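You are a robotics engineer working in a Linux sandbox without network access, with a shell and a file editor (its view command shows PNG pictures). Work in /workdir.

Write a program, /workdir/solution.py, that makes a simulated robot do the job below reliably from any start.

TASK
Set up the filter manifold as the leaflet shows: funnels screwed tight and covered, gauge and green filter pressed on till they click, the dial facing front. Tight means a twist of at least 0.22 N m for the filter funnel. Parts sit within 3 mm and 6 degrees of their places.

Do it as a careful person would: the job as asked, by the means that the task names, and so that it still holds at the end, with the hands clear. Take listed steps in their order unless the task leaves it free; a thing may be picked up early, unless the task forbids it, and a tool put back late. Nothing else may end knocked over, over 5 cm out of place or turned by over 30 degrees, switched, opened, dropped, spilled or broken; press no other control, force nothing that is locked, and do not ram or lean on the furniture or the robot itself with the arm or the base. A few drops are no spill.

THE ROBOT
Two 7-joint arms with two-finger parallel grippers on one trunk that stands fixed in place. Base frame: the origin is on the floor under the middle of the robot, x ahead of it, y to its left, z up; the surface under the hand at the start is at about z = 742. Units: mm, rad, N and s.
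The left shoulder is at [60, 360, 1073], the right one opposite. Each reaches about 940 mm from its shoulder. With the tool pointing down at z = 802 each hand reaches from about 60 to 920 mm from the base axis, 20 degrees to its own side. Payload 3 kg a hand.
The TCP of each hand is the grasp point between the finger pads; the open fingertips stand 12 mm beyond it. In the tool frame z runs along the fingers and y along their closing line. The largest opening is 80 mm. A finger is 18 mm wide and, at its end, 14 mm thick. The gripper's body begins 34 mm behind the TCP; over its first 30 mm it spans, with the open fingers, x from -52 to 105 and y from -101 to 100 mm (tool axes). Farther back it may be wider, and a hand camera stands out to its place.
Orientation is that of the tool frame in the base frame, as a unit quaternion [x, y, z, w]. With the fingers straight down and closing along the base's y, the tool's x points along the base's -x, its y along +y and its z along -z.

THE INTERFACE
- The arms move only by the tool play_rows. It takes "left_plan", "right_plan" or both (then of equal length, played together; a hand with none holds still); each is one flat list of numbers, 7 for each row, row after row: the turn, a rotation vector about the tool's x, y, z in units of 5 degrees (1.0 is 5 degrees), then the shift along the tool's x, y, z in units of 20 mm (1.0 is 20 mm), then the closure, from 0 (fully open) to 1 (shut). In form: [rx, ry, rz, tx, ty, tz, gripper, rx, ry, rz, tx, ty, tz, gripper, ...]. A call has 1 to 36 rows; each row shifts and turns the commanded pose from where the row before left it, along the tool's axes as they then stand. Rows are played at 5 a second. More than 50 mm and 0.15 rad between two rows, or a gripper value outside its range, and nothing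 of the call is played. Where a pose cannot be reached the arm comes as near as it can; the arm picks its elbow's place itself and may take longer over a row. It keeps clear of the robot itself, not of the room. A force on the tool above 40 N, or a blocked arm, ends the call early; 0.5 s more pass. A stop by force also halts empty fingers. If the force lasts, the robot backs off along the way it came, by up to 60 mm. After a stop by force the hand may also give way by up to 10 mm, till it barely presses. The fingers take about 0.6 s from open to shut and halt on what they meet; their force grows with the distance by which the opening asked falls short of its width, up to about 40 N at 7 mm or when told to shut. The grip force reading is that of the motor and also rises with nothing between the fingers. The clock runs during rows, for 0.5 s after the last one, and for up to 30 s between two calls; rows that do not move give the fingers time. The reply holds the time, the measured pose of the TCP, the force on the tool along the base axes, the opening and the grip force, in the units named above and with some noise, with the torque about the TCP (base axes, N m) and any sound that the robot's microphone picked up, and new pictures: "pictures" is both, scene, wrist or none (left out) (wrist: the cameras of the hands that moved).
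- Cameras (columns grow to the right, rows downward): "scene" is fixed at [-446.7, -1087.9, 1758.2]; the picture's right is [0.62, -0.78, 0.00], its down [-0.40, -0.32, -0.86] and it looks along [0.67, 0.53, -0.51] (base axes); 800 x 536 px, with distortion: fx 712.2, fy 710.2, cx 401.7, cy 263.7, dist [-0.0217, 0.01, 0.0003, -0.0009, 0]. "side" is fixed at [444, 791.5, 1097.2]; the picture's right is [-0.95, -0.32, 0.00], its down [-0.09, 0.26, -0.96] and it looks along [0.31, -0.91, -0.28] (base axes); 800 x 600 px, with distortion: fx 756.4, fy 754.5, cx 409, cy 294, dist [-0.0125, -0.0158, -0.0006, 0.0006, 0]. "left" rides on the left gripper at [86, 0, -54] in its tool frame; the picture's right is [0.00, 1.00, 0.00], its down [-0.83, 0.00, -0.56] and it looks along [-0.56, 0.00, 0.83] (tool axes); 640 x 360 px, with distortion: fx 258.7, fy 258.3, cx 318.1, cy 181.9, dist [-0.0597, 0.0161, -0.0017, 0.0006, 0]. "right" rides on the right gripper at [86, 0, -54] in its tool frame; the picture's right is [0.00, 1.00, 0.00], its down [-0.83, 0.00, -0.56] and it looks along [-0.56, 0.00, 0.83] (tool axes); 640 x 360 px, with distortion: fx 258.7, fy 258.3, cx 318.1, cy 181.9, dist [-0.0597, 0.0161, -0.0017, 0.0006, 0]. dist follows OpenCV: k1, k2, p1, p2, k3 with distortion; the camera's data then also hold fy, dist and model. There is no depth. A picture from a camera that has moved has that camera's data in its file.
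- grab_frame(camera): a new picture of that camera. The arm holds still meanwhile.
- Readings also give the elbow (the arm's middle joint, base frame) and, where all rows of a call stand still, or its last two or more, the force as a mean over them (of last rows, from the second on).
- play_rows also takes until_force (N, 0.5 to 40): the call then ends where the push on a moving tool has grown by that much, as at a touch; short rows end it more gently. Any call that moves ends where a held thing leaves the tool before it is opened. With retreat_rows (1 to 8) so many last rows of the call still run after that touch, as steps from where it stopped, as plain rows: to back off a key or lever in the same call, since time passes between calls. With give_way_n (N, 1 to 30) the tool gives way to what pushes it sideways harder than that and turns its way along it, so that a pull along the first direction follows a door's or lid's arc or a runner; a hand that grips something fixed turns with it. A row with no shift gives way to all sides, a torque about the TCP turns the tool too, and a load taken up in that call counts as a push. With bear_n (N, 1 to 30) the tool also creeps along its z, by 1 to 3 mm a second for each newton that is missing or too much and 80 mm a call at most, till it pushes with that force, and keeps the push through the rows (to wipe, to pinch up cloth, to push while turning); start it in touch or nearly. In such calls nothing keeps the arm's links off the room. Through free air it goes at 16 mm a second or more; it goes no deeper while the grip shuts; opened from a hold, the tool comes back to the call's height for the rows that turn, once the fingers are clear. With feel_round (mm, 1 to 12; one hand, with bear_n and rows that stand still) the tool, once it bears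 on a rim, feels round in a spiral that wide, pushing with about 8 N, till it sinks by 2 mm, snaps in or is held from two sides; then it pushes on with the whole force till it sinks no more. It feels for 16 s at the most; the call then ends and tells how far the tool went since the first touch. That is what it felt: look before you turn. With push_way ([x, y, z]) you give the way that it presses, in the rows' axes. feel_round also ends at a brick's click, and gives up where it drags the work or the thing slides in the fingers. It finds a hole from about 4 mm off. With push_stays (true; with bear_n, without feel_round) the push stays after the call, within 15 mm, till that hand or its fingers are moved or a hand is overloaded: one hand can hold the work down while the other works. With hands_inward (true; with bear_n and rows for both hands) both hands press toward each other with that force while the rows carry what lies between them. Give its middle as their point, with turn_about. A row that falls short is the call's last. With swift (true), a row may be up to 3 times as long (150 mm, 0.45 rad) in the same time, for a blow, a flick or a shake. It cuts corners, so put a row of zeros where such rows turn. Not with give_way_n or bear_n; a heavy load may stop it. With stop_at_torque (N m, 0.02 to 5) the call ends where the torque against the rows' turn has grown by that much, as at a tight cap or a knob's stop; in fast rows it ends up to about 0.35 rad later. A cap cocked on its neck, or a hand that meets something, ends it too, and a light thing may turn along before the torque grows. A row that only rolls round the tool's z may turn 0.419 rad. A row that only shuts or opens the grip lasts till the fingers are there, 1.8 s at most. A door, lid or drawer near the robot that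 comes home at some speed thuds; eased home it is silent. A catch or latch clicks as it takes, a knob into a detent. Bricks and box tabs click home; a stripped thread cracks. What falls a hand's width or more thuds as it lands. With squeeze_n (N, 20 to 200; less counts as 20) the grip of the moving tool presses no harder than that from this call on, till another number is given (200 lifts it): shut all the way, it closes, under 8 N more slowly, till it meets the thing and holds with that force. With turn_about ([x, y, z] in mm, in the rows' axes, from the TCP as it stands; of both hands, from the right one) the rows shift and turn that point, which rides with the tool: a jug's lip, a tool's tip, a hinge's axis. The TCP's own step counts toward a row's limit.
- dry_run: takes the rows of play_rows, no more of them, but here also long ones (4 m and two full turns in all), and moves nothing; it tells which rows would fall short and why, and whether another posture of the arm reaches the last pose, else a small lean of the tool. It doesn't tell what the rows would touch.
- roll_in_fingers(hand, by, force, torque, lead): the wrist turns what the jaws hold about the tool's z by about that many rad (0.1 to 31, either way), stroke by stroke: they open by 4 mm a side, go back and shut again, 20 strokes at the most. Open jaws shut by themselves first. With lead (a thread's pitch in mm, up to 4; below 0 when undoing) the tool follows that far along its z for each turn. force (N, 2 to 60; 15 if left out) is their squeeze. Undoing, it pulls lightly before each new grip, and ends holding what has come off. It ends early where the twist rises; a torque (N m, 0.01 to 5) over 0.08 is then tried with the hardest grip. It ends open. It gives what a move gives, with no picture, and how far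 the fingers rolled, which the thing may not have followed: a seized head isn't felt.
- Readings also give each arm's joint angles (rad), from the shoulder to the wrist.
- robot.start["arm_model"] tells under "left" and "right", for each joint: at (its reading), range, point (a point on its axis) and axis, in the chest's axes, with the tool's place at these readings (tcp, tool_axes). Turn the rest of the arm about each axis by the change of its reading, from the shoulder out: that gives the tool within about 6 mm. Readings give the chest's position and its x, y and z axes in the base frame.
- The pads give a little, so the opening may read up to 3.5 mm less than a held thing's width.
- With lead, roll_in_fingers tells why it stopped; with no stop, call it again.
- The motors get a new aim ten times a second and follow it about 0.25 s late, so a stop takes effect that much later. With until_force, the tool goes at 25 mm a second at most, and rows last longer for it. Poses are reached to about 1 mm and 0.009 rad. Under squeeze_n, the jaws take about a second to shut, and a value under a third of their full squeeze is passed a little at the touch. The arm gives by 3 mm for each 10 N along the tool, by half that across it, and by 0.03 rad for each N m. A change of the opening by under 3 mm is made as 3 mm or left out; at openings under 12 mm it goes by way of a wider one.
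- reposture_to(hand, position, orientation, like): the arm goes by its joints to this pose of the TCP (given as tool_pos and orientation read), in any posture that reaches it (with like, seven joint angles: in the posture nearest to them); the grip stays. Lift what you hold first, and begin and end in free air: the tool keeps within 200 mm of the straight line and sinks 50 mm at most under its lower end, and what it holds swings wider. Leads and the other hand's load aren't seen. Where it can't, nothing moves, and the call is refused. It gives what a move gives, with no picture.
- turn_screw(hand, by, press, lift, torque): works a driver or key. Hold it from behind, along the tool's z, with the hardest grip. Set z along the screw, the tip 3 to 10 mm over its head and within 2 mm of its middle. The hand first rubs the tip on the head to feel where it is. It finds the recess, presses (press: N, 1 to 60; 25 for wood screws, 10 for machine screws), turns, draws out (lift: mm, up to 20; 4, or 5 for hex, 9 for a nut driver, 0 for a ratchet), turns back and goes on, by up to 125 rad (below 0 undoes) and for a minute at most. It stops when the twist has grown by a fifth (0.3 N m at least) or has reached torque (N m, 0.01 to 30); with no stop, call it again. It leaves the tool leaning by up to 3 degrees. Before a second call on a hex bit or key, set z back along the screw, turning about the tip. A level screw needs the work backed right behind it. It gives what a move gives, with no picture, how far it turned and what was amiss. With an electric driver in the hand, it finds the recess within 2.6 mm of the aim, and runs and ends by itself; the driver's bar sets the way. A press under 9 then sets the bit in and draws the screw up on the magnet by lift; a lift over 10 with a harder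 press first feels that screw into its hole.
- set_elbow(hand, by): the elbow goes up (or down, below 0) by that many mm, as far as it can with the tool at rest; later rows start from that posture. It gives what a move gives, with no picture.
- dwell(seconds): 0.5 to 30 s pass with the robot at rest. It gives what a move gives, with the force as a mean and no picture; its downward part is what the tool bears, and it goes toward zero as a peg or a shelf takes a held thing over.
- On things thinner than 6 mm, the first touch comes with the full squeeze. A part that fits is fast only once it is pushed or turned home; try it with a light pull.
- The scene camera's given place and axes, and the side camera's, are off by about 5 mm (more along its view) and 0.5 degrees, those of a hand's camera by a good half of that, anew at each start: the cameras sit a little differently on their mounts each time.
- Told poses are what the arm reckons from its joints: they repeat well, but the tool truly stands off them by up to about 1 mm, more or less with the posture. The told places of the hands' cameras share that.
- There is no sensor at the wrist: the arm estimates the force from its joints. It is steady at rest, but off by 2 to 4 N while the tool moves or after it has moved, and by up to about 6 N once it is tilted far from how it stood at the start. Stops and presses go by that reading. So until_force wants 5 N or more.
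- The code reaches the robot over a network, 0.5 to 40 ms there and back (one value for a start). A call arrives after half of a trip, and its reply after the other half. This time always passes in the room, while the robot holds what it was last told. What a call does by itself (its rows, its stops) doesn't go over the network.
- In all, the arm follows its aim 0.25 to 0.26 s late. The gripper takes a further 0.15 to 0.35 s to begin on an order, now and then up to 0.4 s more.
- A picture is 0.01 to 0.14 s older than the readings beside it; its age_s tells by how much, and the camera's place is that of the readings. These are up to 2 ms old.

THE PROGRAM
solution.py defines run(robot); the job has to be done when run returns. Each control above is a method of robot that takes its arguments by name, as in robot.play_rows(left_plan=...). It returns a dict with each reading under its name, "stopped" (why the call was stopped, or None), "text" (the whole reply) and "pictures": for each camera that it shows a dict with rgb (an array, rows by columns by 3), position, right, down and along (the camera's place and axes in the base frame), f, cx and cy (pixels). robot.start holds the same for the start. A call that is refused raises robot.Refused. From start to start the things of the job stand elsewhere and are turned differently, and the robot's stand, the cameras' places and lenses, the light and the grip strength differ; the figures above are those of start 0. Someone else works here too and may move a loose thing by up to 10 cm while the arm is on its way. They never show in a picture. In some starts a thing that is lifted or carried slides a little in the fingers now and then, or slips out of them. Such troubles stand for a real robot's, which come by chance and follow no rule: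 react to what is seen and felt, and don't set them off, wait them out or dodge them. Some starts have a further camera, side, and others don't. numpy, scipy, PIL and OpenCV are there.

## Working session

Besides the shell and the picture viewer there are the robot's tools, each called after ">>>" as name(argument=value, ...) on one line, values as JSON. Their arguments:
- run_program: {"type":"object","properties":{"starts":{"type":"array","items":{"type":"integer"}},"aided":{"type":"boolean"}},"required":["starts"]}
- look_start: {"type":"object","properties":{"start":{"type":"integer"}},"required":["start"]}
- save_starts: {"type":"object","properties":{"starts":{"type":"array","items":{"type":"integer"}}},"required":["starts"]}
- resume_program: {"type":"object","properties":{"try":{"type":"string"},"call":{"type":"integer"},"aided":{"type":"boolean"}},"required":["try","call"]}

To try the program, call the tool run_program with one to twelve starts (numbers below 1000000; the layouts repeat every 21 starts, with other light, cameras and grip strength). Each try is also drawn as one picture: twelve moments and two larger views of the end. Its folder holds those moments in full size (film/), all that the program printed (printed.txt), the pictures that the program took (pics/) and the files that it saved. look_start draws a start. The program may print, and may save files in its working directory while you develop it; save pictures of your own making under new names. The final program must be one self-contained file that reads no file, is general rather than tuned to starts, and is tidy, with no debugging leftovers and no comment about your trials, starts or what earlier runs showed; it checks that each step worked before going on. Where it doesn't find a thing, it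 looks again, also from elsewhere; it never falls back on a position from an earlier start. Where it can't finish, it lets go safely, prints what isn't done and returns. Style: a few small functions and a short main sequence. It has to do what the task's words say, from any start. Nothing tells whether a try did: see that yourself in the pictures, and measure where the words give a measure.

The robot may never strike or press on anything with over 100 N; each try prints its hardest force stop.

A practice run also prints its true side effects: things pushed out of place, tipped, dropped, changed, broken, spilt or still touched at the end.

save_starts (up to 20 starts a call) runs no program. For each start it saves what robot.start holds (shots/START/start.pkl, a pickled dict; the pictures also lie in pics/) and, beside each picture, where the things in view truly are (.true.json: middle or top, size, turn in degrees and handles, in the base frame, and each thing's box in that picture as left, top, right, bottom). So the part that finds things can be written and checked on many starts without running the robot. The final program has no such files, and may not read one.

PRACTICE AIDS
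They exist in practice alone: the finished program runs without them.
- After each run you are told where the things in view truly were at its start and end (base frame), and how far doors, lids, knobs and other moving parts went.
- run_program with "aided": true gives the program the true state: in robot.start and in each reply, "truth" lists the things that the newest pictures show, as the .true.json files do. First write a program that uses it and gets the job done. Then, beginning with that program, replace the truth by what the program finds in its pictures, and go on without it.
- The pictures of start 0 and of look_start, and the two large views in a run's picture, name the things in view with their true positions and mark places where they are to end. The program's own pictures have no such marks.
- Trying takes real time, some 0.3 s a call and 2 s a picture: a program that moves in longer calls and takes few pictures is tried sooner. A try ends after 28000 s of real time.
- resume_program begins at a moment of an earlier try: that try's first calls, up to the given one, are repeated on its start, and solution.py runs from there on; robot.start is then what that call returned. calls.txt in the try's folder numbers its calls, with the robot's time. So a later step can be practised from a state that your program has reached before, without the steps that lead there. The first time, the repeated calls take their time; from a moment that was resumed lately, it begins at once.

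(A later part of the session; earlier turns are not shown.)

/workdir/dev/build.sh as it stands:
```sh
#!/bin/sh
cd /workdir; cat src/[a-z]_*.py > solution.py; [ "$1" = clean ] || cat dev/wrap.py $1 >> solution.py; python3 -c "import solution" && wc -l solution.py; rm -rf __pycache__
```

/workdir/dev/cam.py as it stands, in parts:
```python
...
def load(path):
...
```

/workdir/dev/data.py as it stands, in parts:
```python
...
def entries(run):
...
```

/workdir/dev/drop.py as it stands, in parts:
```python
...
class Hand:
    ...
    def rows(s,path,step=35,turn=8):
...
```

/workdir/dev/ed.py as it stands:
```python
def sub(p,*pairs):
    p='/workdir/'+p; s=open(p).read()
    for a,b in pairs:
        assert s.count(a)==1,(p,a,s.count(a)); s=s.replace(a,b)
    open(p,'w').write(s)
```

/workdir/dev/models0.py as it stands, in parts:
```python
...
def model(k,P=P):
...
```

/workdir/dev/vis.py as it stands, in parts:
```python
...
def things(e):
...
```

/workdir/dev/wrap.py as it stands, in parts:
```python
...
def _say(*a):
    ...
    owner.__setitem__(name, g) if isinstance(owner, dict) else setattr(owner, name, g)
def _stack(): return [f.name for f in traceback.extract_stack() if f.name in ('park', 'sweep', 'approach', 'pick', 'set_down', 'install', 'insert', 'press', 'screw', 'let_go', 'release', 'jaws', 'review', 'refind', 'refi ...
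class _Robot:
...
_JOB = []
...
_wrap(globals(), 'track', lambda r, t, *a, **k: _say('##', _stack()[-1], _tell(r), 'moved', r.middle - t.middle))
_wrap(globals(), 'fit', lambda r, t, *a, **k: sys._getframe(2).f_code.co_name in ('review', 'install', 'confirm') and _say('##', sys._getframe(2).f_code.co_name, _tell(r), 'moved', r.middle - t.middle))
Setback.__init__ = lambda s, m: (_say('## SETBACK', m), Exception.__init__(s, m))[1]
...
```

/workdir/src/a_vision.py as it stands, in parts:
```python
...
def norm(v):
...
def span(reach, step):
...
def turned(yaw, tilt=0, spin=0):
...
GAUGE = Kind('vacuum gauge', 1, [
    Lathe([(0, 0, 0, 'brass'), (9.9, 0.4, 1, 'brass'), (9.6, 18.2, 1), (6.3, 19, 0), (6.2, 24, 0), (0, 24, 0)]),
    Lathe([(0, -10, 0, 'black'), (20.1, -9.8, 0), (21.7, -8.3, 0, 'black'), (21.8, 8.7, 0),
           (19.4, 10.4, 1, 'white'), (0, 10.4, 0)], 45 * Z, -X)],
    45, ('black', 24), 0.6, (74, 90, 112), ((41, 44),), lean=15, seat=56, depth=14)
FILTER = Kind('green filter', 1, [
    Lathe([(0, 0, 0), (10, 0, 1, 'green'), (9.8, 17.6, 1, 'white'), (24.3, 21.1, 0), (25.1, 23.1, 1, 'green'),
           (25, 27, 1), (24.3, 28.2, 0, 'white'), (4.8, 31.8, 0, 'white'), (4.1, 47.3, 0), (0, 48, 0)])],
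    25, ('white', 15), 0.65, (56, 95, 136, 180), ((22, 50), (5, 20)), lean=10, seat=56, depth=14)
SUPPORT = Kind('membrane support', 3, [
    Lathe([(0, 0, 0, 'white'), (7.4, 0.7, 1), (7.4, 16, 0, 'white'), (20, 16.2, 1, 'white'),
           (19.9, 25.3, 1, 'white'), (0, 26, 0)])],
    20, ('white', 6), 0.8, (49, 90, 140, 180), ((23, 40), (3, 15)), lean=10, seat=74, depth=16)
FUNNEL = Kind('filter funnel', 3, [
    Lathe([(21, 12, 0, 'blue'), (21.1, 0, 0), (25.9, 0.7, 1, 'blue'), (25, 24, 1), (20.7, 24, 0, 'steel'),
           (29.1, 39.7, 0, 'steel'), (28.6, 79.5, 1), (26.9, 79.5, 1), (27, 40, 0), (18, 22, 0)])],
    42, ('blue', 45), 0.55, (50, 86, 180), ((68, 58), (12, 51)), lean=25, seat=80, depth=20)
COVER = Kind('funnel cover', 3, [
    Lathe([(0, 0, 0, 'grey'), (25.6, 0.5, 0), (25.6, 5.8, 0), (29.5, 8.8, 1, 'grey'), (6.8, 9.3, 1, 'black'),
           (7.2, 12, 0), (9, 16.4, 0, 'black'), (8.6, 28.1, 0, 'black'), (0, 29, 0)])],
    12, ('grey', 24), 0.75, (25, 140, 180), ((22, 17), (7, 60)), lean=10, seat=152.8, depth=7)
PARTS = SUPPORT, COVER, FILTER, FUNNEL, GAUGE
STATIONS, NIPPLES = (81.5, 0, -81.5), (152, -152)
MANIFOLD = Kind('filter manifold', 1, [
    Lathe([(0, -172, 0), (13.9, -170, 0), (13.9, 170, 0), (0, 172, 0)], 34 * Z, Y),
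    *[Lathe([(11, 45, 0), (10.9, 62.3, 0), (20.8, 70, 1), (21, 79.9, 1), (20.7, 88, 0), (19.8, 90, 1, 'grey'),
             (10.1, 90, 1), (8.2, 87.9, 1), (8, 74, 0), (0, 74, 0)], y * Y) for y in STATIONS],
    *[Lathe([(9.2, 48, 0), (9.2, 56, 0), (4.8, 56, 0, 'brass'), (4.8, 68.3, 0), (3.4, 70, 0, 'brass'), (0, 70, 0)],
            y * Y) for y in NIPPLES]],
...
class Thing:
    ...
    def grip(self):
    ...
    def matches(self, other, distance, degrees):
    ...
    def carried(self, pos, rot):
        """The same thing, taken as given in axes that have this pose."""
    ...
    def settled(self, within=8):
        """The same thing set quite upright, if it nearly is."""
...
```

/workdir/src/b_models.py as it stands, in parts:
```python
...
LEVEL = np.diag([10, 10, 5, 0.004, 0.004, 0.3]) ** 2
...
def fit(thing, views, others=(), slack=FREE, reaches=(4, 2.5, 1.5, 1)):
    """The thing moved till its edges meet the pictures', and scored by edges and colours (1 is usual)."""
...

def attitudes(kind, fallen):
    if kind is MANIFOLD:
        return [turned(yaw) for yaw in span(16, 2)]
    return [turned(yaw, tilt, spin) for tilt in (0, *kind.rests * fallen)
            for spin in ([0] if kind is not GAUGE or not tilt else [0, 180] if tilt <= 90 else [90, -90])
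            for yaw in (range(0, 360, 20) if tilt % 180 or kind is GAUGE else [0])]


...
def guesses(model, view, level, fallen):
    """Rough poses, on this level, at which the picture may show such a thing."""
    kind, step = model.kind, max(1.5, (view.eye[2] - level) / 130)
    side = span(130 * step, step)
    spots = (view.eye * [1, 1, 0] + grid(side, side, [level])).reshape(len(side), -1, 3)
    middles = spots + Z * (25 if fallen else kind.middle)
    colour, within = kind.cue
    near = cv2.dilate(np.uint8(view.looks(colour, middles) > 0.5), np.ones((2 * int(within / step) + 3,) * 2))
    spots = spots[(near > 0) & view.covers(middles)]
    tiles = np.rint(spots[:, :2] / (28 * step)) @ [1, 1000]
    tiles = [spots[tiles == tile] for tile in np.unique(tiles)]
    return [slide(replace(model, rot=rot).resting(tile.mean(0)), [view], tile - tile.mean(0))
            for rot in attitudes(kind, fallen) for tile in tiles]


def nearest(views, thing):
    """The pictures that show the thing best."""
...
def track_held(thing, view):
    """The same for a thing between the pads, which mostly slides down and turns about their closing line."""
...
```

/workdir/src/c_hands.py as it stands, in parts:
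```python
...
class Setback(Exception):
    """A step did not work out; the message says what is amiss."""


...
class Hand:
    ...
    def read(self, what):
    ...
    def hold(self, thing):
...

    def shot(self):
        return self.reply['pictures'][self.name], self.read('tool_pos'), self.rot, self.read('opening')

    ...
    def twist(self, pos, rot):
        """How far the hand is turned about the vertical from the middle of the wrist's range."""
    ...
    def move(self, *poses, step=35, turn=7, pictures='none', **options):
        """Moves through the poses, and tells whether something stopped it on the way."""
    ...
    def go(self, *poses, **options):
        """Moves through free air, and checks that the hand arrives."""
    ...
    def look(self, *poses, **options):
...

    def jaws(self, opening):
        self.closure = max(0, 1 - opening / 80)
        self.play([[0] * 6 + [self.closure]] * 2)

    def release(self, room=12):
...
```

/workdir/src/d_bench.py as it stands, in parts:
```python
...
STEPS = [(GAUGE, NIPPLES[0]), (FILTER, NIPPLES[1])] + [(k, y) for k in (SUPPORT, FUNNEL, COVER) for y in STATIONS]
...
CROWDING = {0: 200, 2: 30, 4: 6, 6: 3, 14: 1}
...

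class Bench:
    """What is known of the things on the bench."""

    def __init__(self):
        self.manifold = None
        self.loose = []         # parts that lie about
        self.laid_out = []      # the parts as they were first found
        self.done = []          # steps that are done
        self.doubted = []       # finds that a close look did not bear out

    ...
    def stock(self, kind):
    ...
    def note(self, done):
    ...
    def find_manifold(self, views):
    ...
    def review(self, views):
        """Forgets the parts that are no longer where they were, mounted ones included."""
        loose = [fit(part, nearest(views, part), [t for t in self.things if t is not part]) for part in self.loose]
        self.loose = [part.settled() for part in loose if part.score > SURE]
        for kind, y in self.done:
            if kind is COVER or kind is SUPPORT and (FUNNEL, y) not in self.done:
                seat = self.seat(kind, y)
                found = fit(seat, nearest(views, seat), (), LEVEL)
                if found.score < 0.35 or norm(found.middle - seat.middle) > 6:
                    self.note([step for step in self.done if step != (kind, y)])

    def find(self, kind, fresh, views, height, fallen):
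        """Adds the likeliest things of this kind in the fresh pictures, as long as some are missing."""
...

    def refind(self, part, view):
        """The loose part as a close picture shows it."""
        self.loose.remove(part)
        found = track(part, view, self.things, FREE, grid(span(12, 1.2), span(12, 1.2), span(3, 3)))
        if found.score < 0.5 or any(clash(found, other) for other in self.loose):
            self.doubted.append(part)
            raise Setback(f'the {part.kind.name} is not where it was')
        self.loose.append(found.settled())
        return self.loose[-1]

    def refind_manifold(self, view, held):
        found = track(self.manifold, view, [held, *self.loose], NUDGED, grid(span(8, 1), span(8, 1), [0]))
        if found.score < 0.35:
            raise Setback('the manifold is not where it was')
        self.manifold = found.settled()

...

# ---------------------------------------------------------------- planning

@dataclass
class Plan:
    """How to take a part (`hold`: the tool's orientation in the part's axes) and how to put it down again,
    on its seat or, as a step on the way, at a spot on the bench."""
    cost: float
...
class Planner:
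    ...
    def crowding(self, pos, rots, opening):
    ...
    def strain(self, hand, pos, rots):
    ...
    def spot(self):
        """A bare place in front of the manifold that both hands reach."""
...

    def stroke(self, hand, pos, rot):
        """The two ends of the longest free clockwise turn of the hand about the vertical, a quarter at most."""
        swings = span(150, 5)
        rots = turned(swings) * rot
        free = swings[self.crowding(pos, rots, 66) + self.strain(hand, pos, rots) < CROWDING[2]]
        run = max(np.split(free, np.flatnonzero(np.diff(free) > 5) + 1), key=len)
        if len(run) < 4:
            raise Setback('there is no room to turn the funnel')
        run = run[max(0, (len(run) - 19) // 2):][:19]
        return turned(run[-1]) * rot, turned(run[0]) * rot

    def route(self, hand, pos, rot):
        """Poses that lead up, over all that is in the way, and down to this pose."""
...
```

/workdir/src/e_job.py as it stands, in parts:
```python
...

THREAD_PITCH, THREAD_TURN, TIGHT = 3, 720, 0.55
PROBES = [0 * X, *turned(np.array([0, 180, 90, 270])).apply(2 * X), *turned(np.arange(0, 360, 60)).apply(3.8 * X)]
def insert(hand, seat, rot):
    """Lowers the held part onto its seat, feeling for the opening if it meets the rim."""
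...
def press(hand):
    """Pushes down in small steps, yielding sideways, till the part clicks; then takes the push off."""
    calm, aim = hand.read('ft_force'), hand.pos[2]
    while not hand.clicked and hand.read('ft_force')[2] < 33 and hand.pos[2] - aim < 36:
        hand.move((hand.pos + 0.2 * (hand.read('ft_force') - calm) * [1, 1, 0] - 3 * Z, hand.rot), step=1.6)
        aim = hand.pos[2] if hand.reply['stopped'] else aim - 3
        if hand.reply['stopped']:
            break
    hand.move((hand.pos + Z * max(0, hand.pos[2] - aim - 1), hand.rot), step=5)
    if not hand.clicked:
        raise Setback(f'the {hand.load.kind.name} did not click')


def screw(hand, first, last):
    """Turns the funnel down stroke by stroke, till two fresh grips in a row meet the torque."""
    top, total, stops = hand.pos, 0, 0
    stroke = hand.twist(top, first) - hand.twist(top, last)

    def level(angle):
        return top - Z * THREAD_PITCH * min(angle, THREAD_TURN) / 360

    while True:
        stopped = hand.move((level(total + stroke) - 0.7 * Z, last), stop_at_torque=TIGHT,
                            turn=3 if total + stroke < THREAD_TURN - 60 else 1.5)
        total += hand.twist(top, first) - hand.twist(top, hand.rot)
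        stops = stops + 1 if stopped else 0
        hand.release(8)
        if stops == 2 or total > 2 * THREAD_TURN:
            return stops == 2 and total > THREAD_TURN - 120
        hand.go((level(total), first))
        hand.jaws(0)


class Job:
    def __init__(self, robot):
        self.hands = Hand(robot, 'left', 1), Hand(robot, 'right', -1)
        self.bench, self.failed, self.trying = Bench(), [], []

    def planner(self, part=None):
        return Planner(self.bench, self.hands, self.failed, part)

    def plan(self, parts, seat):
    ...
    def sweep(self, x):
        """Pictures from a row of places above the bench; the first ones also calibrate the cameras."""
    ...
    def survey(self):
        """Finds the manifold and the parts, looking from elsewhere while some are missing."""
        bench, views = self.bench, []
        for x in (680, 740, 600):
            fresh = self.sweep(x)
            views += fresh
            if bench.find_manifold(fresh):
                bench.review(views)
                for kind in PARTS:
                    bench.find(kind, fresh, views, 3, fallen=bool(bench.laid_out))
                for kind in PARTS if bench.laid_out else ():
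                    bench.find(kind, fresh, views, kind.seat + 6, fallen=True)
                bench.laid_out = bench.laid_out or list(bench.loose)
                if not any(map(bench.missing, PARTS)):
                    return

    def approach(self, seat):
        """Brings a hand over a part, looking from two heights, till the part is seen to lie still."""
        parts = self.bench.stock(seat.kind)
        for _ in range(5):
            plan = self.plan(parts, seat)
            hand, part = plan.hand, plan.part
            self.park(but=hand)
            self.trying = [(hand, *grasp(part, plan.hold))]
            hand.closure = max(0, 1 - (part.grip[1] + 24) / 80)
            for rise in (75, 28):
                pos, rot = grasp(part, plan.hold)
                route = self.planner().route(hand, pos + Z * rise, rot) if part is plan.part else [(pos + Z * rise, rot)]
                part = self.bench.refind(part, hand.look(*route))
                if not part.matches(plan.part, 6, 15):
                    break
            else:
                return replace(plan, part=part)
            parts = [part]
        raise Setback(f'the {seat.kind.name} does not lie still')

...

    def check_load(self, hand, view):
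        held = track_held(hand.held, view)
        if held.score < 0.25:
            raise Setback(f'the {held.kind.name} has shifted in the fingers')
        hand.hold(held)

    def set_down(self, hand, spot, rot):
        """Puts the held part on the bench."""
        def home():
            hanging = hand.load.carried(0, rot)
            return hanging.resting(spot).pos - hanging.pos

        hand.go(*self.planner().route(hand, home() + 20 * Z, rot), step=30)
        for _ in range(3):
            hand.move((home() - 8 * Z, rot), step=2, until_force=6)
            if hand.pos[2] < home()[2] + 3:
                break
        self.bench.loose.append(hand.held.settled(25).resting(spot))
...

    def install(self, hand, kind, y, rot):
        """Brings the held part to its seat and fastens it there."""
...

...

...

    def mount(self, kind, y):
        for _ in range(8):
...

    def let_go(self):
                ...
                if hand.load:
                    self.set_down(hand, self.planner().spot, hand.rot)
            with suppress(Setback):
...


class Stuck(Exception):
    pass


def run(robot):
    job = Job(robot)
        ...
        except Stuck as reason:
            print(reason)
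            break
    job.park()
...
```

```bash
cd /workdir && cp -r src /tmp/src_017 && python3 - <<'E'
exec(open('dev/ed.py').read())
sub('src/b_models.py',
('''def attitudes(kind, fallen):
    if kind is MANIFOLD:
        return [turned(yaw) for yaw in span(16, 2)]
''','''def attitudes(model, fallen):
    kind = model.kind
    if kind is MANIFOLD:
        return [turned(yaw) * model.rot for yaw in span(20, 2)]
'''),
('for rot in attitudes(kind, fallen)','for rot in attitudes(model, fallen)'))
sub('src/c_hands.py',
('''    """A step did not work out; the message says what is amiss."""
''','''    """A step did not work out, and can be tried again after a new look."""


class Stuck(Exception):
    """A step failed in a way that trying again could only make worse."""
'''),
('''    def shot(self):
''','''    def plumb(self, rot):
        """This orientation, corrected if the load would hang askew in it."""
        hanging = self.load.carried(0, rot)
        return hanging.settled(25).rot * self.load.rot.inv() if hanging.tilt > 3.5 else rot

    def shot(self):
'''),
('''    def jaws(self, opening):
''','''    def check_load(self, view):
        held = track_held(self.held, view)
        if held.score < 0.25:
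            raise Setback(f'the {held.kind.name} has shifted in the fingers')
        self.hold(held)

    def jaws(self, opening):
'''))
sub('src/d_bench.py',
('''        for kind, y in self.done:
            if kind is COVER or kind is SUPPORT and (FUNNEL, y) not in self.done:
                seat = self.seat(kind, y)
                found = fit(seat, nearest(views, seat), (), LEVEL)
                if found.score < 0.35 or norm(found.middle - seat.middle) > 6:
                    self.note([step for step in self.done if step != (kind, y)])
''','''        self.note([(kind, y) for kind, y in self.done if kind is not COVER or sits(self.seat(kind, y), views)])
'''),
('''        """Forgets the parts that are no longer where they were, mounted ones included."""''',
 '''        """Forgets the parts that are no longer where they were, covers on the funnels included."""'''),
('''class Bench:
''','''def sits(seat, views):
    """Whether the pictures show the part that belongs on this seat there."""
    found = fit(seat, nearest(views, seat))
    return found.score > 0.38 and found.matches(seat, 4.5, 6.5)


class Bench:
'''),
('''        if found.score < 0.35:
            raise Setback('the manifold''','''        if found.score < 0.5:
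            raise Setback('the manifold'''),
('''    def stroke(self, hand, pos, rot):
        """The two ends of the longest free clockwise turn of the hand about the vertical, a quarter at most."""
        swings = span(150, 5)
        rots = turned(swings) * rot
        free = swings[self.crowding(pos, rots, 66) + self.strain(hand, pos, rots) < CROWDING[2]]
''','''    def swing_costs(self, hand, pos, rot, opening):
        rots = turned(SWINGS) * rot
        return self.crowding(pos, rots, opening) + self.strain(hand, pos, rots)

    def berth(self, hand):
        """The hand's orientation, turned about the vertical to suit putting its load on the spot."""
        costs = self.swing_costs(hand, self.spot + Z * (hand.pos[2] - hand.held.bottom), hand.rot, 80)
        return turned(SWINGS[costs.argmin()]) * hand.rot

    def stroke(self, hand, pos, rot):
        """Start and angle of the longest free clockwise turn of the hand about the vertical, a quarter at most."""
        free = SWINGS[self.swing_costs(hand, pos, rot, 66) < CROWDING[2]]
'''),
('''        return turned(run[-1]) * rot, turned(run[0]) * rot
''','''        return turned(run[-1]) * rot, run[-1] - run[0]
'''),
('''# ---------------------------------------------------------------- planning

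''','''# ---------------------------------------------------------------- planning

SWINGS = span(150, 5)


'''))
s=open('src/e_job.py').read()
a=s.index('def screw('); b=s.index('class Job:')
s=s[:a]+'''def screw(hand, rot, longest):
    """Turns the funnel down stroke by stroke, then nips it up till two fresh grips meet the torque."""
    top, total, stops = hand.pos, 0, []

    def level(angle):
        return top - Z * THREAD_PITCH * min(angle, THREAD_TURN) / 360

    while total < THREAD_TURN + 200 and stops[-3:] != ['early'] * 3:
        slack = THREAD_TURN - NIP - total
        stroke, pace = (min(slack, longest), 3) if slack > 3 else (max(slack + 2.5 * NIP, NIP), 1.5)
        stopped = hand.move((level(total + stroke) - 0.7 * Z, turned(-stroke) * rot), turn=pace, stop_at_torque=TIGHT)
        total += max(1, hand.twist(top, rot) - hand.twist(top, hand.rot))
        firm = slack <= 3 and (stopped or hand.read('wrist_torque')[2] > TIGHT - 0.1)
        stops.append('firm' if firm else 'early' if stopped else None)
        hand.release(8)
        if stops.count('firm') == 2:
            return
        hand.move((level(total), rot))
        hand.jaws(0)
    hand.release(8)
    raise Stuck('a funnel does not screw tight')


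'''+s[b:]
s=s.replace('THREAD_PITCH, THREAD_TURN, TIGHT = 3, 720, 0.55','THREAD_PITCH, THREAD_TURN, NIP, TIGHT = 3, 720, 6, 0.55')
a=s.index('    def check_load('); b=s.index('    def set_down(')
s=s[:a]+s[b:]
a=s.index('    def install('); b=s.index('    def mount(')
s=s[:a]+'''    def hover(self, hand, kind, y, rot):
        """Brings the held part over its seat, looking from two heights at how it hangs and where the seat is."""
        def above(gap):
            return self.bench.seat(kind, y).pos - hand.plumb(rot).apply(hand.load.pos) + Z * gap, hand.plumb(rot)

        view = hand.look(*self.planner().route(hand, *above(kind.depth + 38)), step=30)
        hand.check_load(view)
        self.bench.refind_manifold(view, hand.held)
        view = hand.look(above(kind.depth + 14), step=8)
        hand.check_load(view)
        if kind is not FUNNEL:
            self.bench.refind_manifold(view, hand.held)
        return self.bench.seat(kind, y), hand.plumb(rot)

    def install(self, hand, kind, y, rot):
        """Brings the held part to its seat and fastens it there."""
        if kind is FUNNEL:
            rot, stroke = self.planner().stroke(hand, self.bench.seat(kind, y).pos - rot.apply(hand.load.pos), rot)
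        seat, rot = self.hover(hand, kind, y, rot)
        self.trying, hand.clicked = [(hand, hand.pos - 14 * Z, rot)], False
        insert(hand, seat, rot)
        if kind is FUNNEL:
            screw(hand, rot, stroke)
        elif kind in (GAUGE, FILTER):
            press(hand)
        else:
            leave(hand, seat)
        self.bench.note(self.bench.done + [(kind, y)])
        self.trying = []
        hand.go((np.r_[hand.pos[:2], seat.pos[2] + seat.grip[0] + 70], hand.rot), step=15)

'''+s[b:]
s=s.replace('''        raise Setback(f'the {hand.load.kind.name} did not click')
''','''        raise Setback(f'the {hand.load.kind.name} did not click')
    hand.release()


def leave(hand, seat):
    """Lets go of a part that only rests on its seat, and looks whether it sits right."""
    hand.release()
    if not sits(seat, [hand.look((hand.pos + 60 * Z, hand.rot), step=15)]):
        raise Setback(f'the {seat.kind.name} does not sit right')
''')
s=s.replace('''class Stuck(Exception):
    pass


''','')
s=s.replace('''                    self.set_down(hand, self.planner().spot, hand.rot)''','''                    self.set_down(hand, self.planner().spot, self.planner().berth(hand))''')
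s=s.replace('''        parts = self.bench.stock(seat.kind)
''','''        parts = self.bench.stock(seat.kind)
        parts = [part for part in parts if part.bottom > self.bench.table + 40] or parts
''')
s=s.replace('''        bench, views = self.bench, []
        for x in (680, 740, 600):
            fresh = self.sweep(x)
            views += fresh
            if bench.find_manifold(fresh):
                bench.review(views)
                for kind in PARTS:
                    bench.find(kind, fresh, views, 3, fallen=bool(bench.laid_out))
                for kind in PARTS if bench.laid_out else ():
                    bench.find(kind, fresh, views, kind.seat + 6, fallen=True)
                bench.laid_out = bench.laid_out or list(bench.loose)
                if not any(map(bench.missing, PARTS)):
                    return
''','''        views, seen = [], False
        for x in (680, 740, 600):
            fresh = self.sweep(x)
            views += fresh
            if self.bench.find_manifold(fresh):
                self.bench.take_stock(fresh, views)
                seen = True
                if not any(map(self.bench.missing, PARTS)):
                    return
        if not seen:
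            raise Stuck('the manifold is not to be seen')
''')
s=s.replace('''            print(reason)
''','''            print(f'Giving up: {reason}.')
''')
open('src/e_job.py','w').write(s)
sub('src/d_bench.py',('''    def refind(self, part, view):
''','''    def take_stock(self, fresh, views):
        """Looks for the parts that are missing: on the bench and, once the work has begun, also on the manifold."""
        self.review(views)
        for kind in PARTS:
            self.find(kind, fresh, views, 3, fallen=bool(self.laid_out))
        for kind in PARTS if self.laid_out else ():
            self.find(kind, fresh, views, kind.seat + 6, fallen=True)
        self.laid_out = self.laid_out or list(self.loose)

    def refind(self, part, view):
'''))
sub('dev/wrap.py',("in ('review', 'install', 'confirm') and","in ('review', 'sits') and"),("'withdraw', 'shove')","'leave', 'free', 'rake')"))
E
cat > dev/x_drop.py <<'E'

# ---- development: forced drops
_play0, _RNG, _DROPS = _Robot.play_rows, [], [0]
_P = {GAUGE: .5, FILTER: .4, SUPPORT: .2, FUNNEL: .3, COVER: .3}
def _play(s, **k):
    if not _RNG: _RNG.append(np.random.default_rng(int(abs(s.start['pictures']['scene']['position'][0]) * 1000)))
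    rng = _RNG[0]; n = 'left' if 'left_plan' in k else 'right'; h = _JOB[0].hands[n == 'right']; rows = np.reshape(k[n + '_plan'], (-1, 7)).copy()
    if h.load and _stack()[-1] in ('hover', 'set_down') and 'let_go' not in _stack() and len(rows) > 10 and 'until_force' not in k and _DROPS[0] < 5 and rng.random() < _P[h.load.kind]:
        _DROPS[0] += 1; i = int(rng.integers(0, len(rows) - 1)); rows = np.r_[rows, rows[-1:], rows[-1:]][:i + 3]; rows[i:, 6] = max(0, 1 - (h.read('opening') + 8) / 80)
        _say('## FORCED DROP', h.load.kind.name, 'row', i, 'of', len(k[n + '_plan']) // 7)
        l = _play0(s, **{n + '_plan': rows.ravel().tolist()}, pictures='none'); up = Rot.from_quat(l[n + '_orientation']).inv().apply(Z)
        return _play0(s, **{n + '_plan': [0, 0, 0, *up, rows[-1, 6]] * 3 + [0, 0, 0, 0, 0, 0, 1] * 2}, pictures='none')
    return _play0(s, **k)
_Robot.play_rows = _play
E
dev/build.sh dev/x_drop.py; nproc
```

```text
1177 solution.py
2
```

```bash
cd /workdir && cat > dev/t_sits.py <<'E'
exec(open('/workdir/dev/vis.py').read())
for r in sorted(glob.glob('/workdir/runs/01[67]*')):
    E=entries(r)[-7:]
    T=[t for e in E for t in things(e)]; m=[t for t in T if t.kind is MANIFOLD][0]
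    V=[view(e) for e in E]; b=Bench(); b.manifold=m
    if sum(t.kind is COVER and t.pos[2]>m.pos[2]+100 for t in T)<3: continue
    b.note(STEPS); b.find_manifold(V); out=[]
    for y in STATIONS:
        seat=b.seat(COVER,y); f=fit(seat,nearest(V,seat)); out.append('%.2f %.1f %.1f'%(f.score,norm(f.middle-seat.middle),f.tilt))
    print(r[-8:],'%.2f'%b.manifold.score,out)
E
python3 dev/t_sits.py
```

```text
6_start0 1.05 ['0.78 1.1 1.1', '0.70 1.3 1.1', '0.75 0.2 1.1']
6_start4 1.15 ['0.82 0.8 0.7', '0.67 0.7 0.6', '0.81 1.7 0.9']
start100 1.06 ['0.81 1.3 0.9', '0.82 1.0 0.5', '0.84 1.0 1.1']
start102 1.10 ['0.88 0.7 1.2', '0.79 1.1 1.0', '0.70 0.9 0.6']
start104 1.17 ['0.82 0.8 1.3', '0.76 1.1 1.0', '0.81 0.9 1.1']
start105 1.07 ['0.69 1.5 1.5', '0.75 1.0 1.3', '0.76 1.4 0.5']
start107 1.18 ['0.77 1.0 0.9', '0.71 0.2 0.2', '0.78 0.5 1.1']
start108 0.97 ['0.70 1.5 2.0', '0.67 0.9 1.4', '0.62 1.5 2.3']
start109 1.11 ['0.78 0.8 1.6', '0.78 1.2 1.5', '0.77 0.7 0.7']
start110 1.11 ['0.77 1.0 1.0', '0.79 0.6 1.0', '0.83 0.8 0.9']
start111 1.05 ['0.79 0.5 0.9', '0.77 1.1 0.4', '0.72 1.4 0.6']
```

>>> run_program(starts=[112,113,114,115,116,117,118,119], aided=true)

```text
start 112: the program ran to its end; ended at 454 s after 118 calls; force stops 0; side effects: vm guard on the floor; picture: runs/019_start112/film.png
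truly, at the start (base frame, mm): membrane support middle [651.0, 259.0, 762.0], turned -96.0 degrees; funnel cover middle [648.0, -498.0, 763.0], turned -93.0 degrees; membrane support middle [750.0, 248.0, 762.0], turned -96.0 degrees; funnel cover middle [748.0, -502.0, 763.0], turned -93.0 degrees; membrane support middle [849.0, 237.0, 762.0], turned -96.0 degrees; funnel cover middle [848.0, -507.0, 763.0], turned -93.0 degrees; filter funnel middle [653.0, -388.0, 788.0], turned -93.0 degrees; filter funnel middle [753.0, -392.0, 788.0], turned -93.0 degrees; filter funnel middle [853.0, -397.0, 788.0], turned -93.0 degrees; vacuum gauge middle [674.0, 151.0, 782.0], turned -96.0 degrees; pump guard filter middle [803.0, 136.0, 772.0], turned -96.0 degrees; green plug middle [632.0, 384.0, 752.0], turned -3.0 degrees; white plug middle [667.0, 382.0, 752.0], turned -3.0 degrees; red plug middle [700.0, 381.0, 752.0], turned -3.0 degrees; membrane tray middle [744.0, 193.0, 755.0], turned -96.0 degrees; yellow plug middle [731.0, 380.0, 752.0], turned -3.0 degrees
truly, at the end (base frame, mm): membrane support middle [651.0, 259.0, 762.0], turned -96.0 degrees; funnel cover middle [648.0, -498.0, 763.0], turned -93.0 degrees; membrane support middle [750.0, 248.0, 762.0], turned -96.0 degrees; funnel cover middle [748.0, -502.0, 763.0], turned -93.0 degrees; membrane support middle [849.0, 237.0, 762.0], turned -96.0 degrees; funnel cover middle [848.0, -507.0, 763.0], turned -93.0 degrees; filter funnel middle [653.0, -388.0, 788.0], turned -93.0 degrees; filter funnel middle [753.0, -392.0, 788.0], turned -93.0 degrees; filter funnel middle [853.0, -397.0, 788.0], turned -93.0 degrees; vacuum gauge middle [832.0, 17.0, 834.0], turned -93.0 degrees; pump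 guard filter middle [134.0, -120.0, 67.0], turned -79.0 degrees; green plug middle [632.0, 384.0, 752.0], turned -3.0 degrees; white plug middle [667.0, 382.0, 752.0], turned -3.0 degrees; red plug middle [700.0, 381.0, 752.0], turned -3.0 degrees; yellow plug middle [731.0, 380.0, 752.0], turned -3.0 degrees; funnel tray middle [751.0, -447.0, 751.0], turned -93.0 degrees
Looking again: the vacuum gauge is not where it was.
Looking again: the green filter slipped out of the fingers.
Looking again: the green filter slipped out of the fingers.
Looking again: the green filter slipped out of the fingers.
Not done: the green filter at -152 mm from the middle of the manifold.
Not done: the membrane support at 81.5 mm from the middle of the manifold.
Not done: the membrane support at 0 mm from the middle of the manifold.
Not done: the membrane support at -81.5 mm from the middle of the manifold.
Not done: the filter funnel at 81.5 mm from the middle of the manifold.
Not done: the filter funnel at 0 mm from the middle of the manifold.
Not done: the filter funnel at -81.5 mm from the middle of the manifold.
Not done: the funnel cover at 81.5 mm from the middle of the manifold.
Not done: the funnel cover at 0 mm from the middle of the manifold.
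Not done: the funnel cover at -81.5 mm from the middle of the manifold.

start 113: the program ran to its end; ended at 1386 s after 504 calls; force stops 1, the hardest at 40 N; side effects: none; picture: runs/019_start113/film.png
truly, at the start (base frame, mm): membrane support middle [651.0, 291.0, 751.0], turned -90.0 degrees; funnel cover middle [645.0, -462.0, 751.0], turned -89.0 degrees; membrane support middle [751.0, 292.0, 751.0], turned -90.0 degrees; funnel cover middle [745.0, -461.0, 751.0], turned -89.0 degrees; membrane support middle [851.0, 292.0, 751.0], turned -90.0 degrees; funnel cover middle [845.0, -460.0, 751.0], turned -89.0 degrees; filter funnel middle [644.0, -352.0, 777.0], turned -89.0 degrees; filter funnel middle [744.0, -351.0, 777.0], turned -89.0 degrees; filter funnel middle [844.0, -350.0, 777.0], turned -89.0 degrees; vacuum gauge middle [687.0, 187.0, 770.0], turned -90.0 degrees; pump guard filter middle [817.0, 187.0, 761.0], turned -90.0 degrees; filter manifold middle [824.0, -86.0, 778.0], turned -88.0 degrees; funnel tray middle [745.0, -406.0, 740.0], turned -89.0 degrees; green plug middle [592.0, 417.0, 740.0], turned 2.0 degrees; white plug middle [628.0, 418.0, 740.0], turned 2.0 degrees; membrane tray middle [752.0, 237.0, 743.0], turned -90.0 degrees
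truly, at the end (base frame, mm): membrane support middle [820.0, -6.0, 820.0], turned -68.0 degrees; funnel cover middle [821.0, -5.0, 900.0], turned -60.0 degrees; membrane support middle [824.0, -169.0, 820.0], turned -111.0 degrees; funnel cover middle [823.0, -88.0, 900.0], turned -73.0 degrees; membrane support middle [823.0, -87.0, 820.0], turned -68.0 degrees; funnel cover middle [825.0, -169.0, 900.0], turned -78.0 degrees; filter funnel middle [820.0, -5.0, 853.0], turned -26.0 degrees; filter funnel middle [822.0, -87.0, 853.0], turned -23.0 degrees; filter funnel middle [824.0, -169.0, 853.0], turned 92.0 degrees; vacuum gauge middle [819.0, 65.0, 823.0], turned -89.0 degrees; pump guard filter middle [826.0, -239.0, 813.0], turned -48.0 degrees; green plug middle [592.0, 417.0, 740.0], turned 2.0 degrees; white plug middle [628.0, 418.0, 740.0], turned 2.0 degrees; red plug middle [661.0, 419.0, 740.0], turned 2.0 degrees; yellow plug middle [691.0, 420.0, 740.0], turned 2.0 degrees; blue plug middle [727.0, 421.0, 740.0], turned 2.0 degrees
Looking again: the vacuum gauge slipped out of the fingers.
Looking again: the vacuum gauge slipped out of the fingers.
Looking again: the left hand did not get to [821.  -5. 884.].
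Looking again: the membrane support is not where it was.
Looking again: the membrane support slipped out of the fingers.
Looking again: the filter funnel slipped out of the fingers.
Looking again: the filter funnel slipped out of the fingers.

start 114: the program ran to its end; ended at 1378 s after 455 calls; force stops 0; side effects: none; picture: runs/019_start114/film.png
truly, at the start (base frame, mm): membrane support middle [662.0, 272.0, 764.0], turned -92.0 degrees; funnel cover middle [645.0, -480.0, 765.0], turned -91.0 degrees; membrane support middle [762.0, 269.0, 764.0], turned -92.0 degrees; funnel cover middle [745.0, -482.0, 765.0], turned -91.0 degrees; membrane support middle [862.0, 265.0, 764.0], turned -92.0 degrees; funnel cover middle [845.0, -484.0, 765.0], turned -91.0 degrees; filter funnel middle [648.0, -370.0, 790.0], turned -91.0 degrees; filter funnel middle [748.0, -372.0, 790.0], turned -91.0 degrees; filter funnel middle [848.0, -374.0, 790.0], turned -91.0 degrees; vacuum gauge middle [693.0, 166.0, 784.0], turned -92.0 degrees; pump guard filter middle [823.0, 162.0, 774.0], turned -92.0 degrees; filter manifold middle [813.0, -114.0, 791.0], turned -91.0 degrees; funnel tray middle [747.0, -427.0, 753.0], turned -91.0 degrees; green plug middle [608.0, 401.0, 754.0], turned -1.0 degrees
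truly, at the end (base frame, mm): membrane support middle [816.0, -32.0, 833.0], turned -100.0 degrees; funnel cover middle [816.0, -32.0, 914.0], turned -74.0 degrees; membrane support middle [809.0, -195.0, 833.0], turned 36.0 degrees; funnel cover middle [810.0, -195.0, 914.0], turned -29.0 degrees; membrane support middle [812.0, -114.0, 833.0], turned -76.0 degrees; funnel cover middle [814.0, -113.0, 914.0], turned -79.0 degrees; filter funnel middle [816.0, -32.0, 866.0], turned -37.0 degrees; filter funnel middle [813.0, -114.0, 866.0], turned 5.0 degrees; filter funnel middle [809.0, -196.0, 866.0], turned 23.0 degrees; vacuum gauge middle [819.0, 38.0, 836.0], turned -92.0 degrees; pump guard filter middle [806.0, -266.0, 827.0], turned -50.0 degrees; green plug middle [608.0, 401.0, 754.0], turned -1.0 degrees; white plug middle [643.0, 400.0, 754.0], turned -1.0 degrees; red plug middle [676.0, 399.0, 754.0], turned -1.0 degrees; yellow plug middle [707.0, 399.0, 754.0], turned -1.0 degrees; blue plug middle [742.0, 398.0, 754.0], turned -1.0 degrees
Looking again: the membrane support slipped out of the fingers.
Looking again: the membrane support slipped out of the fingers.
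Looking again: the membrane support slipped out of the fingers.
Looking again: the membrane support slipped out of the fingers.
Looking again: the membrane support is not where it was.
Looking again: the filter funnel slipped out of the fingers.
Looking again: the filter funnel is not where it was.
Looking again: the funnel cover slipped out of the fingers.

start 115: the program ran to its end; ended at 1097 s after 384 calls; force stops 0; side effects: none; picture: runs/019_start115/film.png
truly, at the start (base frame, mm): membrane support middle [663.0, 245.0, 766.0], turned -97.0 degrees; funnel cover middle [597.0, -506.0, 766.0], turned -96.0 degrees; membrane support middle [763.0, 233.0, 766.0], turned -97.0 degrees; funnel cover middle [696.0, -517.0, 766.0], turned -96.0 degrees; membrane support middle [862.0, 220.0, 766.0], turned -97.0 degrees; funnel cover middle [796.0, -528.0, 766.0], turned -96.0 degrees; filter funnel middle [609.0, -397.0, 792.0], turned -96.0 degrees; filter funnel middle [709.0, -408.0, 792.0], turned -96.0 degrees; filter funnel middle [808.0, -419.0, 792.0], turned -96.0 degrees; vacuum gauge middle [685.0, 137.0, 785.0], turned -97.0 degrees; pump guard filter middle [814.0, 120.0, 776.0], turned -97.0 degrees; filter manifold middle [803.0, -155.0, 793.0], turned -95.0 degrees; green plug middle [633.0, 373.0, 755.0], turned -5.0 degrees; white plug middle [669.0, 369.0, 755.0], turned -5.0 degrees; red plug middle [701.0, 366.0, 755.0], turned -5.0 degrees; funnel tray middle [703.0, -463.0, 755.0], turned -96.0 degrees
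truly, at the end (base frame, mm): membrane support middle [801.0, -156.0, 835.0], turned -43.0 degrees; funnel cover middle [795.0, -237.0, 915.0], turned -87.0 degrees; membrane support middle [810.0, -74.0, 835.0], turned -98.0 degrees; funnel cover middle [802.0, -156.0, 915.0], turned -83.0 degrees; membrane support middle [794.0, -237.0, 835.0], turned -133.0 degrees; funnel cover middle [811.0, -75.0, 915.0], turned -78.0 degrees; filter funnel middle [810.0, -74.0, 868.0], turned -9.0 degrees; filter funnel middle [802.0, -156.0, 868.0], turned -5.0 degrees; filter funnel middle [794.0, -237.0, 868.0], turned 9.0 degrees; vacuum gauge middle [817.0, -5.0, 837.0], turned -96.0 degrees; pump guard filter middle [787.0, -307.0, 828.0], turned -69.0 degrees; green plug middle [633.0, 373.0, 755.0], turned -5.0 degrees; white plug middle [669.0, 369.0, 755.0], turned -5.0 degrees; red plug middle [701.0, 366.0, 755.0], turned -5.0 degrees; funnel tray middle [703.0, -463.0, 755.0], turned -96.0 degrees; yellow plug middle [732.0, 364.0, 755.0], turned -5.0 degrees
Looking again: the vacuum gauge slipped out of the fingers.
Looking again: the membrane support slipped out of the fingers.
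Looking again: the filter funnel slipped out of the fingers.
Looking again: the funnel cover slipped out of the fingers.

start 116: the program ran to its end; ended at 1573 s after 508 calls; force stops 0; side effects: none; picture: runs/019_start116/film.png
truly, at the start (base frame, mm): membrane support middle [648.0, 279.0, 760.0], turned -94.0 degrees; funnel cover middle [630.0, -480.0, 760.0], turned -91.0 degrees; membrane support middle [747.0, 272.0, 760.0], turned -94.0 degrees; funnel cover middle [730.0, -481.0, 760.0], turned -91.0 degrees; membrane support middle [847.0, 265.0, 760.0], turned -94.0 degrees; funnel cover middle [830.0, -483.0, 760.0], turned -91.0 degrees; filter funnel middle [632.0, -370.0, 786.0], turned -91.0 degrees; filter funnel middle [732.0, -371.0, 786.0], turned -91.0 degrees; filter funnel middle [832.0, -373.0, 786.0], turned -91.0 degrees; vacuum gauge middle [675.0, 172.0, 779.0], turned -94.0 degrees; pump guard filter middle [805.0, 163.0, 770.0], turned -94.0 degrees; green plug middle [611.0, 404.0, 749.0], turned -1.0 degrees; white plug middle [646.0, 403.0, 749.0], turned -1.0 degrees; red plug middle [679.0, 402.0, 749.0], turned -1.0 degrees; membrane tray middle [743.0, 218.0, 752.0], turned -94.0 degrees; yellow plug middle [709.0, 401.0, 749.0], turned -1.0 degrees
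truly, at the end (base frame, mm): membrane support middle [810.0, -194.0, 829.0], turned -101.0 degrees; funnel cover middle [811.0, -195.0, 909.0], turned -80.0 degrees; membrane support middle [815.0, -31.0, 829.0], turned -91.0 degrees; funnel cover middle [816.0, -31.0, 909.0], turned -73.0 degrees; membrane support middle [813.0, -112.0, 829.0], turned -164.0 degrees; funnel cover middle [813.0, -112.0, 909.0], turned -78.0 degrees; filter funnel middle [810.0, -194.0, 862.0], turned 111.0 degrees; filter funnel middle [815.0, -30.0, 862.0], turned -30.0 degrees; filter funnel middle [813.0, -112.0, 862.0], turned -18.0 degrees; vacuum gauge middle [817.0, 40.0, 831.0], turned -92.0 degrees; pump guard filter middle [808.0, -264.0, 822.0], turned 92.0 degrees; green plug middle [611.0, 404.0, 749.0], turned -1.0 degrees; white plug middle [646.0, 403.0, 749.0], turned -1.0 degrees; red plug middle [679.0, 402.0, 749.0], turned -1.0 degrees; yellow plug middle [709.0, 401.0, 749.0], turned -1.0 degrees; funnel tray middle [731.0, -426.0, 749.0], turned -91.0 degrees
Looking again: the vacuum gauge slipped out of the fingers.
Looking again: the vacuum gauge slipped out of the fingers.
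Looking again: the vacuum gauge slipped out of the fingers.
Looking again: the green filter slipped out of the fingers.
Looking again: the green filter is not where it was.
Looking again: the membrane support slipped out of the fingers.
Looking again: the membrane support slipped out of the fingers.
Looking again: the left hand did not get to [628. -77. 785.].
Looking again: the left hand did not get to [627. -77. 787.].
Looking again: the filter funnel slipped out of the fingers.
Looking again: no funnel cover can be taken.
Looking again: the funnel cover is not where it was.

start 117: the program ran to its end; ended at 1269 s after 439 calls; force stops 0; side effects: none; picture: runs/019_start117/film.png
truly, at the start (base frame, mm): membrane support middle [634.0, 321.0, 757.0], turned -92.0 degrees; funnel cover middle [659.0, -435.0, 757.0], turned -88.0 degrees; membrane support middle [734.0, 318.0, 757.0], turned -92.0 degrees; funnel cover middle [759.0, -432.0, 757.0], turned -88.0 degrees; membrane support middle [834.0, 314.0, 757.0], turned -92.0 degrees; funnel cover middle [859.0, -429.0, 757.0], turned -88.0 degrees; filter funnel middle [656.0, -325.0, 783.0], turned -88.0 degrees; filter funnel middle [756.0, -322.0, 783.0], turned -88.0 degrees; filter funnel middle [856.0, -319.0, 783.0], turned -88.0 degrees; vacuum gauge middle [665.0, 215.0, 776.0], turned -92.0 degrees; pump guard filter middle [795.0, 211.0, 767.0], turned -92.0 degrees; green plug middle [578.0, 443.0, 746.0], turned 2.0 degrees; white plug middle [614.0, 444.0, 746.0], turned 2.0 degrees; red plug middle [647.0, 445.0, 746.0], turned 2.0 degrees; yellow plug middle [677.0, 446.0, 746.0], turned 2.0 degrees; membrane tray middle [732.0, 263.0, 749.0], turned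 -92.0 degrees
truly, at the end (base frame, mm): membrane support middle [809.0, -143.0, 826.0], turned 37.0 degrees; funnel cover middle [807.0, 21.0, 906.0], turned -47.0 degrees; membrane support middle [807.0, 19.0, 826.0], turned -151.0 degrees; funnel cover middle [808.0, -62.0, 906.0], turned -72.0 degrees; membrane support middle [807.0, -62.0, 826.0], turned -100.0 degrees; funnel cover middle [810.0, -143.0, 906.0], turned -82.0 degrees; filter funnel middle [806.0, 20.0, 859.0], turned -24.0 degrees; filter funnel middle [808.0, -62.0, 859.0], turned 2.0 degrees; filter funnel middle [810.0, -144.0, 859.0], turned 30.0 degrees; vacuum gauge middle [805.0, 90.0, 828.0], turned -88.0 degrees; pump guard filter middle [811.0, -214.0, 819.0], turned -31.0 degrees; green plug middle [578.0, 443.0, 746.0], turned 2.0 degrees; white plug middle [614.0, 444.0, 746.0], turned 2.0 degrees; red plug middle [647.0, 445.0, 746.0], turned 2.0 degrees; yellow plug middle [677.0, 446.0, 746.0], turned 2.0 degrees; blue plug middle [713.0, 447.0, 746.0], turned 2.0 degrees
Looking again: the vacuum gauge slipped out of the fingers.
Looking again: the vacuum gauge slipped out of the fingers.
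Looking again: the green filter slipped out of the fingers.
Looking again: the membrane support slipped out of the fingers.
Looking again: the manifold is not where it was.
Looking again: the membrane support slipped out of the fingers.
Looking again: the funnel cover slipped out of the fingers.

start 118: the program ran to its end; ended at 1390 s after 506 calls; force stops 0; side effects: none; picture: runs/019_start118/film.png
truly, at the start (base frame, mm): membrane support middle [629.0, 275.0, 754.0], turned -90.0 degrees; funnel cover middle [650.0, -466.0, 754.0], turned -89.0 degrees; membrane support middle [729.0, 276.0, 754.0], turned -90.0 degrees; funnel cover middle [750.0, -464.0, 754.0], turned -89.0 degrees; membrane support middle [829.0, 276.0, 754.0], turned -90.0 degrees; funnel cover middle [850.0, -461.0, 754.0], turned -89.0 degrees; filter funnel middle [647.0, -356.0, 780.0], turned -89.0 degrees; filter funnel middle [747.0, -354.0, 780.0], turned -89.0 degrees; filter funnel middle [847.0, -351.0, 780.0], turned -89.0 degrees; vacuum gauge middle [665.0, 170.0, 773.0], turned -90.0 degrees; pump guard filter middle [795.0, 171.0, 764.0], turned -90.0 degrees; membrane tray middle [730.0, 221.0, 746.0], turned -90.0 degrees; red plug middle [664.0, 415.0, 743.0], turned 1.0 degrees; white plug middle [631.0, 415.0, 743.0], turned 1.0 degrees; yellow plug middle [695.0, 416.0, 743.0], turned 1.0 degrees; green plug middle [596.0, 414.0, 743.0], turned 1.0 degrees
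truly, at the end (base frame, mm): membrane support middle [817.0, -176.0, 823.0], turned -100.0 degrees; funnel cover middle [819.0, -11.0, 903.0], turned -68.0 degrees; membrane support middle [819.0, -12.0, 823.0], turned -90.0 degrees; funnel cover middle [819.0, -93.0, 903.0], turned -69.0 degrees; membrane support middle [818.0, -93.0, 823.0], turned -113.0 degrees; funnel cover middle [817.0, -175.0, 903.0], turned -74.0 degrees; filter funnel middle [819.0, -12.0, 856.0], turned -26.0 degrees; filter funnel middle [817.0, -176.0, 856.0], turned 145.0 degrees; filter funnel middle [818.0, -94.0, 856.0], turned -76.0 degrees; vacuum gauge middle [819.0, 58.0, 825.0], turned -91.0 degrees; pump guard filter middle [817.0, -246.0, 816.0], turned -76.0 degrees; green plug middle [596.0, 414.0, 743.0], turned 1.0 degrees; white plug middle [631.0, 415.0, 743.0], turned 1.0 degrees; red plug middle [664.0, 415.0, 743.0], turned 1.0 degrees; yellow plug middle [695.0, 416.0, 743.0], turned 1.0 degrees; blue plug middle [730.0, 416.0, 743.0], turned 1.0 degrees
Looking again: the vacuum gauge slipped out of the fingers.
Looking again: the green filter slipped out of the fingers.
Looking again: the membrane support slipped out of the fingers.
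Looking again: the membrane support slipped out of the fingers.
Looking again: the right hand did not get to [737.  36. 831.].
Looking again: the filter funnel slipped out of the fingers.
Looking again: the filter funnel is not where it was.

start 119: the program ran to its end; ended at 955 s after 342 calls; force stops 0; side effects: none; picture: runs/019_start119/film.png
truly, at the start (base frame, mm): membrane support middle [658.0, 236.0, 759.0], turned -93.0 degrees; funnel cover middle [591.0, -501.0, 760.0], turned -94.0 degrees; membrane support middle [757.0, 231.0, 759.0], turned -93.0 degrees; funnel cover middle [691.0, -507.0, 760.0], turned -94.0 degrees; membrane support middle [857.0, 225.0, 759.0], turned -93.0 degrees; funnel cover middle [791.0, -514.0, 760.0], turned -94.0 degrees; filter funnel middle [598.0, -391.0, 785.0], turned -94.0 degrees; filter funnel middle [698.0, -398.0, 785.0], turned -94.0 degrees; filter funnel middle [798.0, -404.0, 785.0], turned -94.0 degrees; vacuum gauge middle [687.0, 130.0, 779.0], turned -93.0 degrees; pump guard filter middle [817.0, 122.0, 769.0], turned -93.0 degrees; green plug middle [624.0, 381.0, 749.0], turned -3.0 degrees; white plug middle [659.0, 379.0, 749.0], turned -3.0 degrees; red plug middle [692.0, 377.0, 749.0], turned -3.0 degrees; yellow plug middle [723.0, 375.0, 749.0], turned -3.0 degrees; membrane tray middle [754.0, 176.0, 752.0], turned -93.0 degrees
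truly, at the end (base frame, mm): membrane support middle [810.0, -141.0, 828.0], turned -112.0 degrees; funnel cover middle [803.0, -223.0, 909.0], turned -83.0 degrees; membrane support middle [815.0, -60.0, 828.0], turned -78.0 degrees; funnel cover middle [810.0, -141.0, 909.0], turned -78.0 degrees; membrane support middle [803.0, -223.0, 828.0], turned -97.0 degrees; funnel cover middle [816.0, -60.0, 909.0], turned -79.0 degrees; filter funnel middle [815.0, -60.0, 861.0], turned -38.0 degrees; filter funnel middle [809.0, -142.0, 861.0], turned 1.0 degrees; filter funnel middle [803.0, -223.0, 861.0], turned -6.0 degrees; vacuum gauge middle [821.0, 10.0, 831.0], turned -94.0 degrees; pump guard filter middle [798.0, -293.0, 822.0], turned -19.0 degrees; green plug middle [624.0, 381.0, 749.0], turned -3.0 degrees; white plug middle [659.0, 379.0, 749.0], turned -3.0 degrees; red plug middle [692.0, 377.0, 749.0], turned -3.0 degrees; funnel tray middle [695.0, -453.0, 748.0], turned -94.0 degrees; yellow plug middle [723.0, 375.0, 749.0], turned -3.0 degrees
Looking again: the green filter slipped out of the fingers.
Looking again: the green filter slipped out of the fingers.
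```

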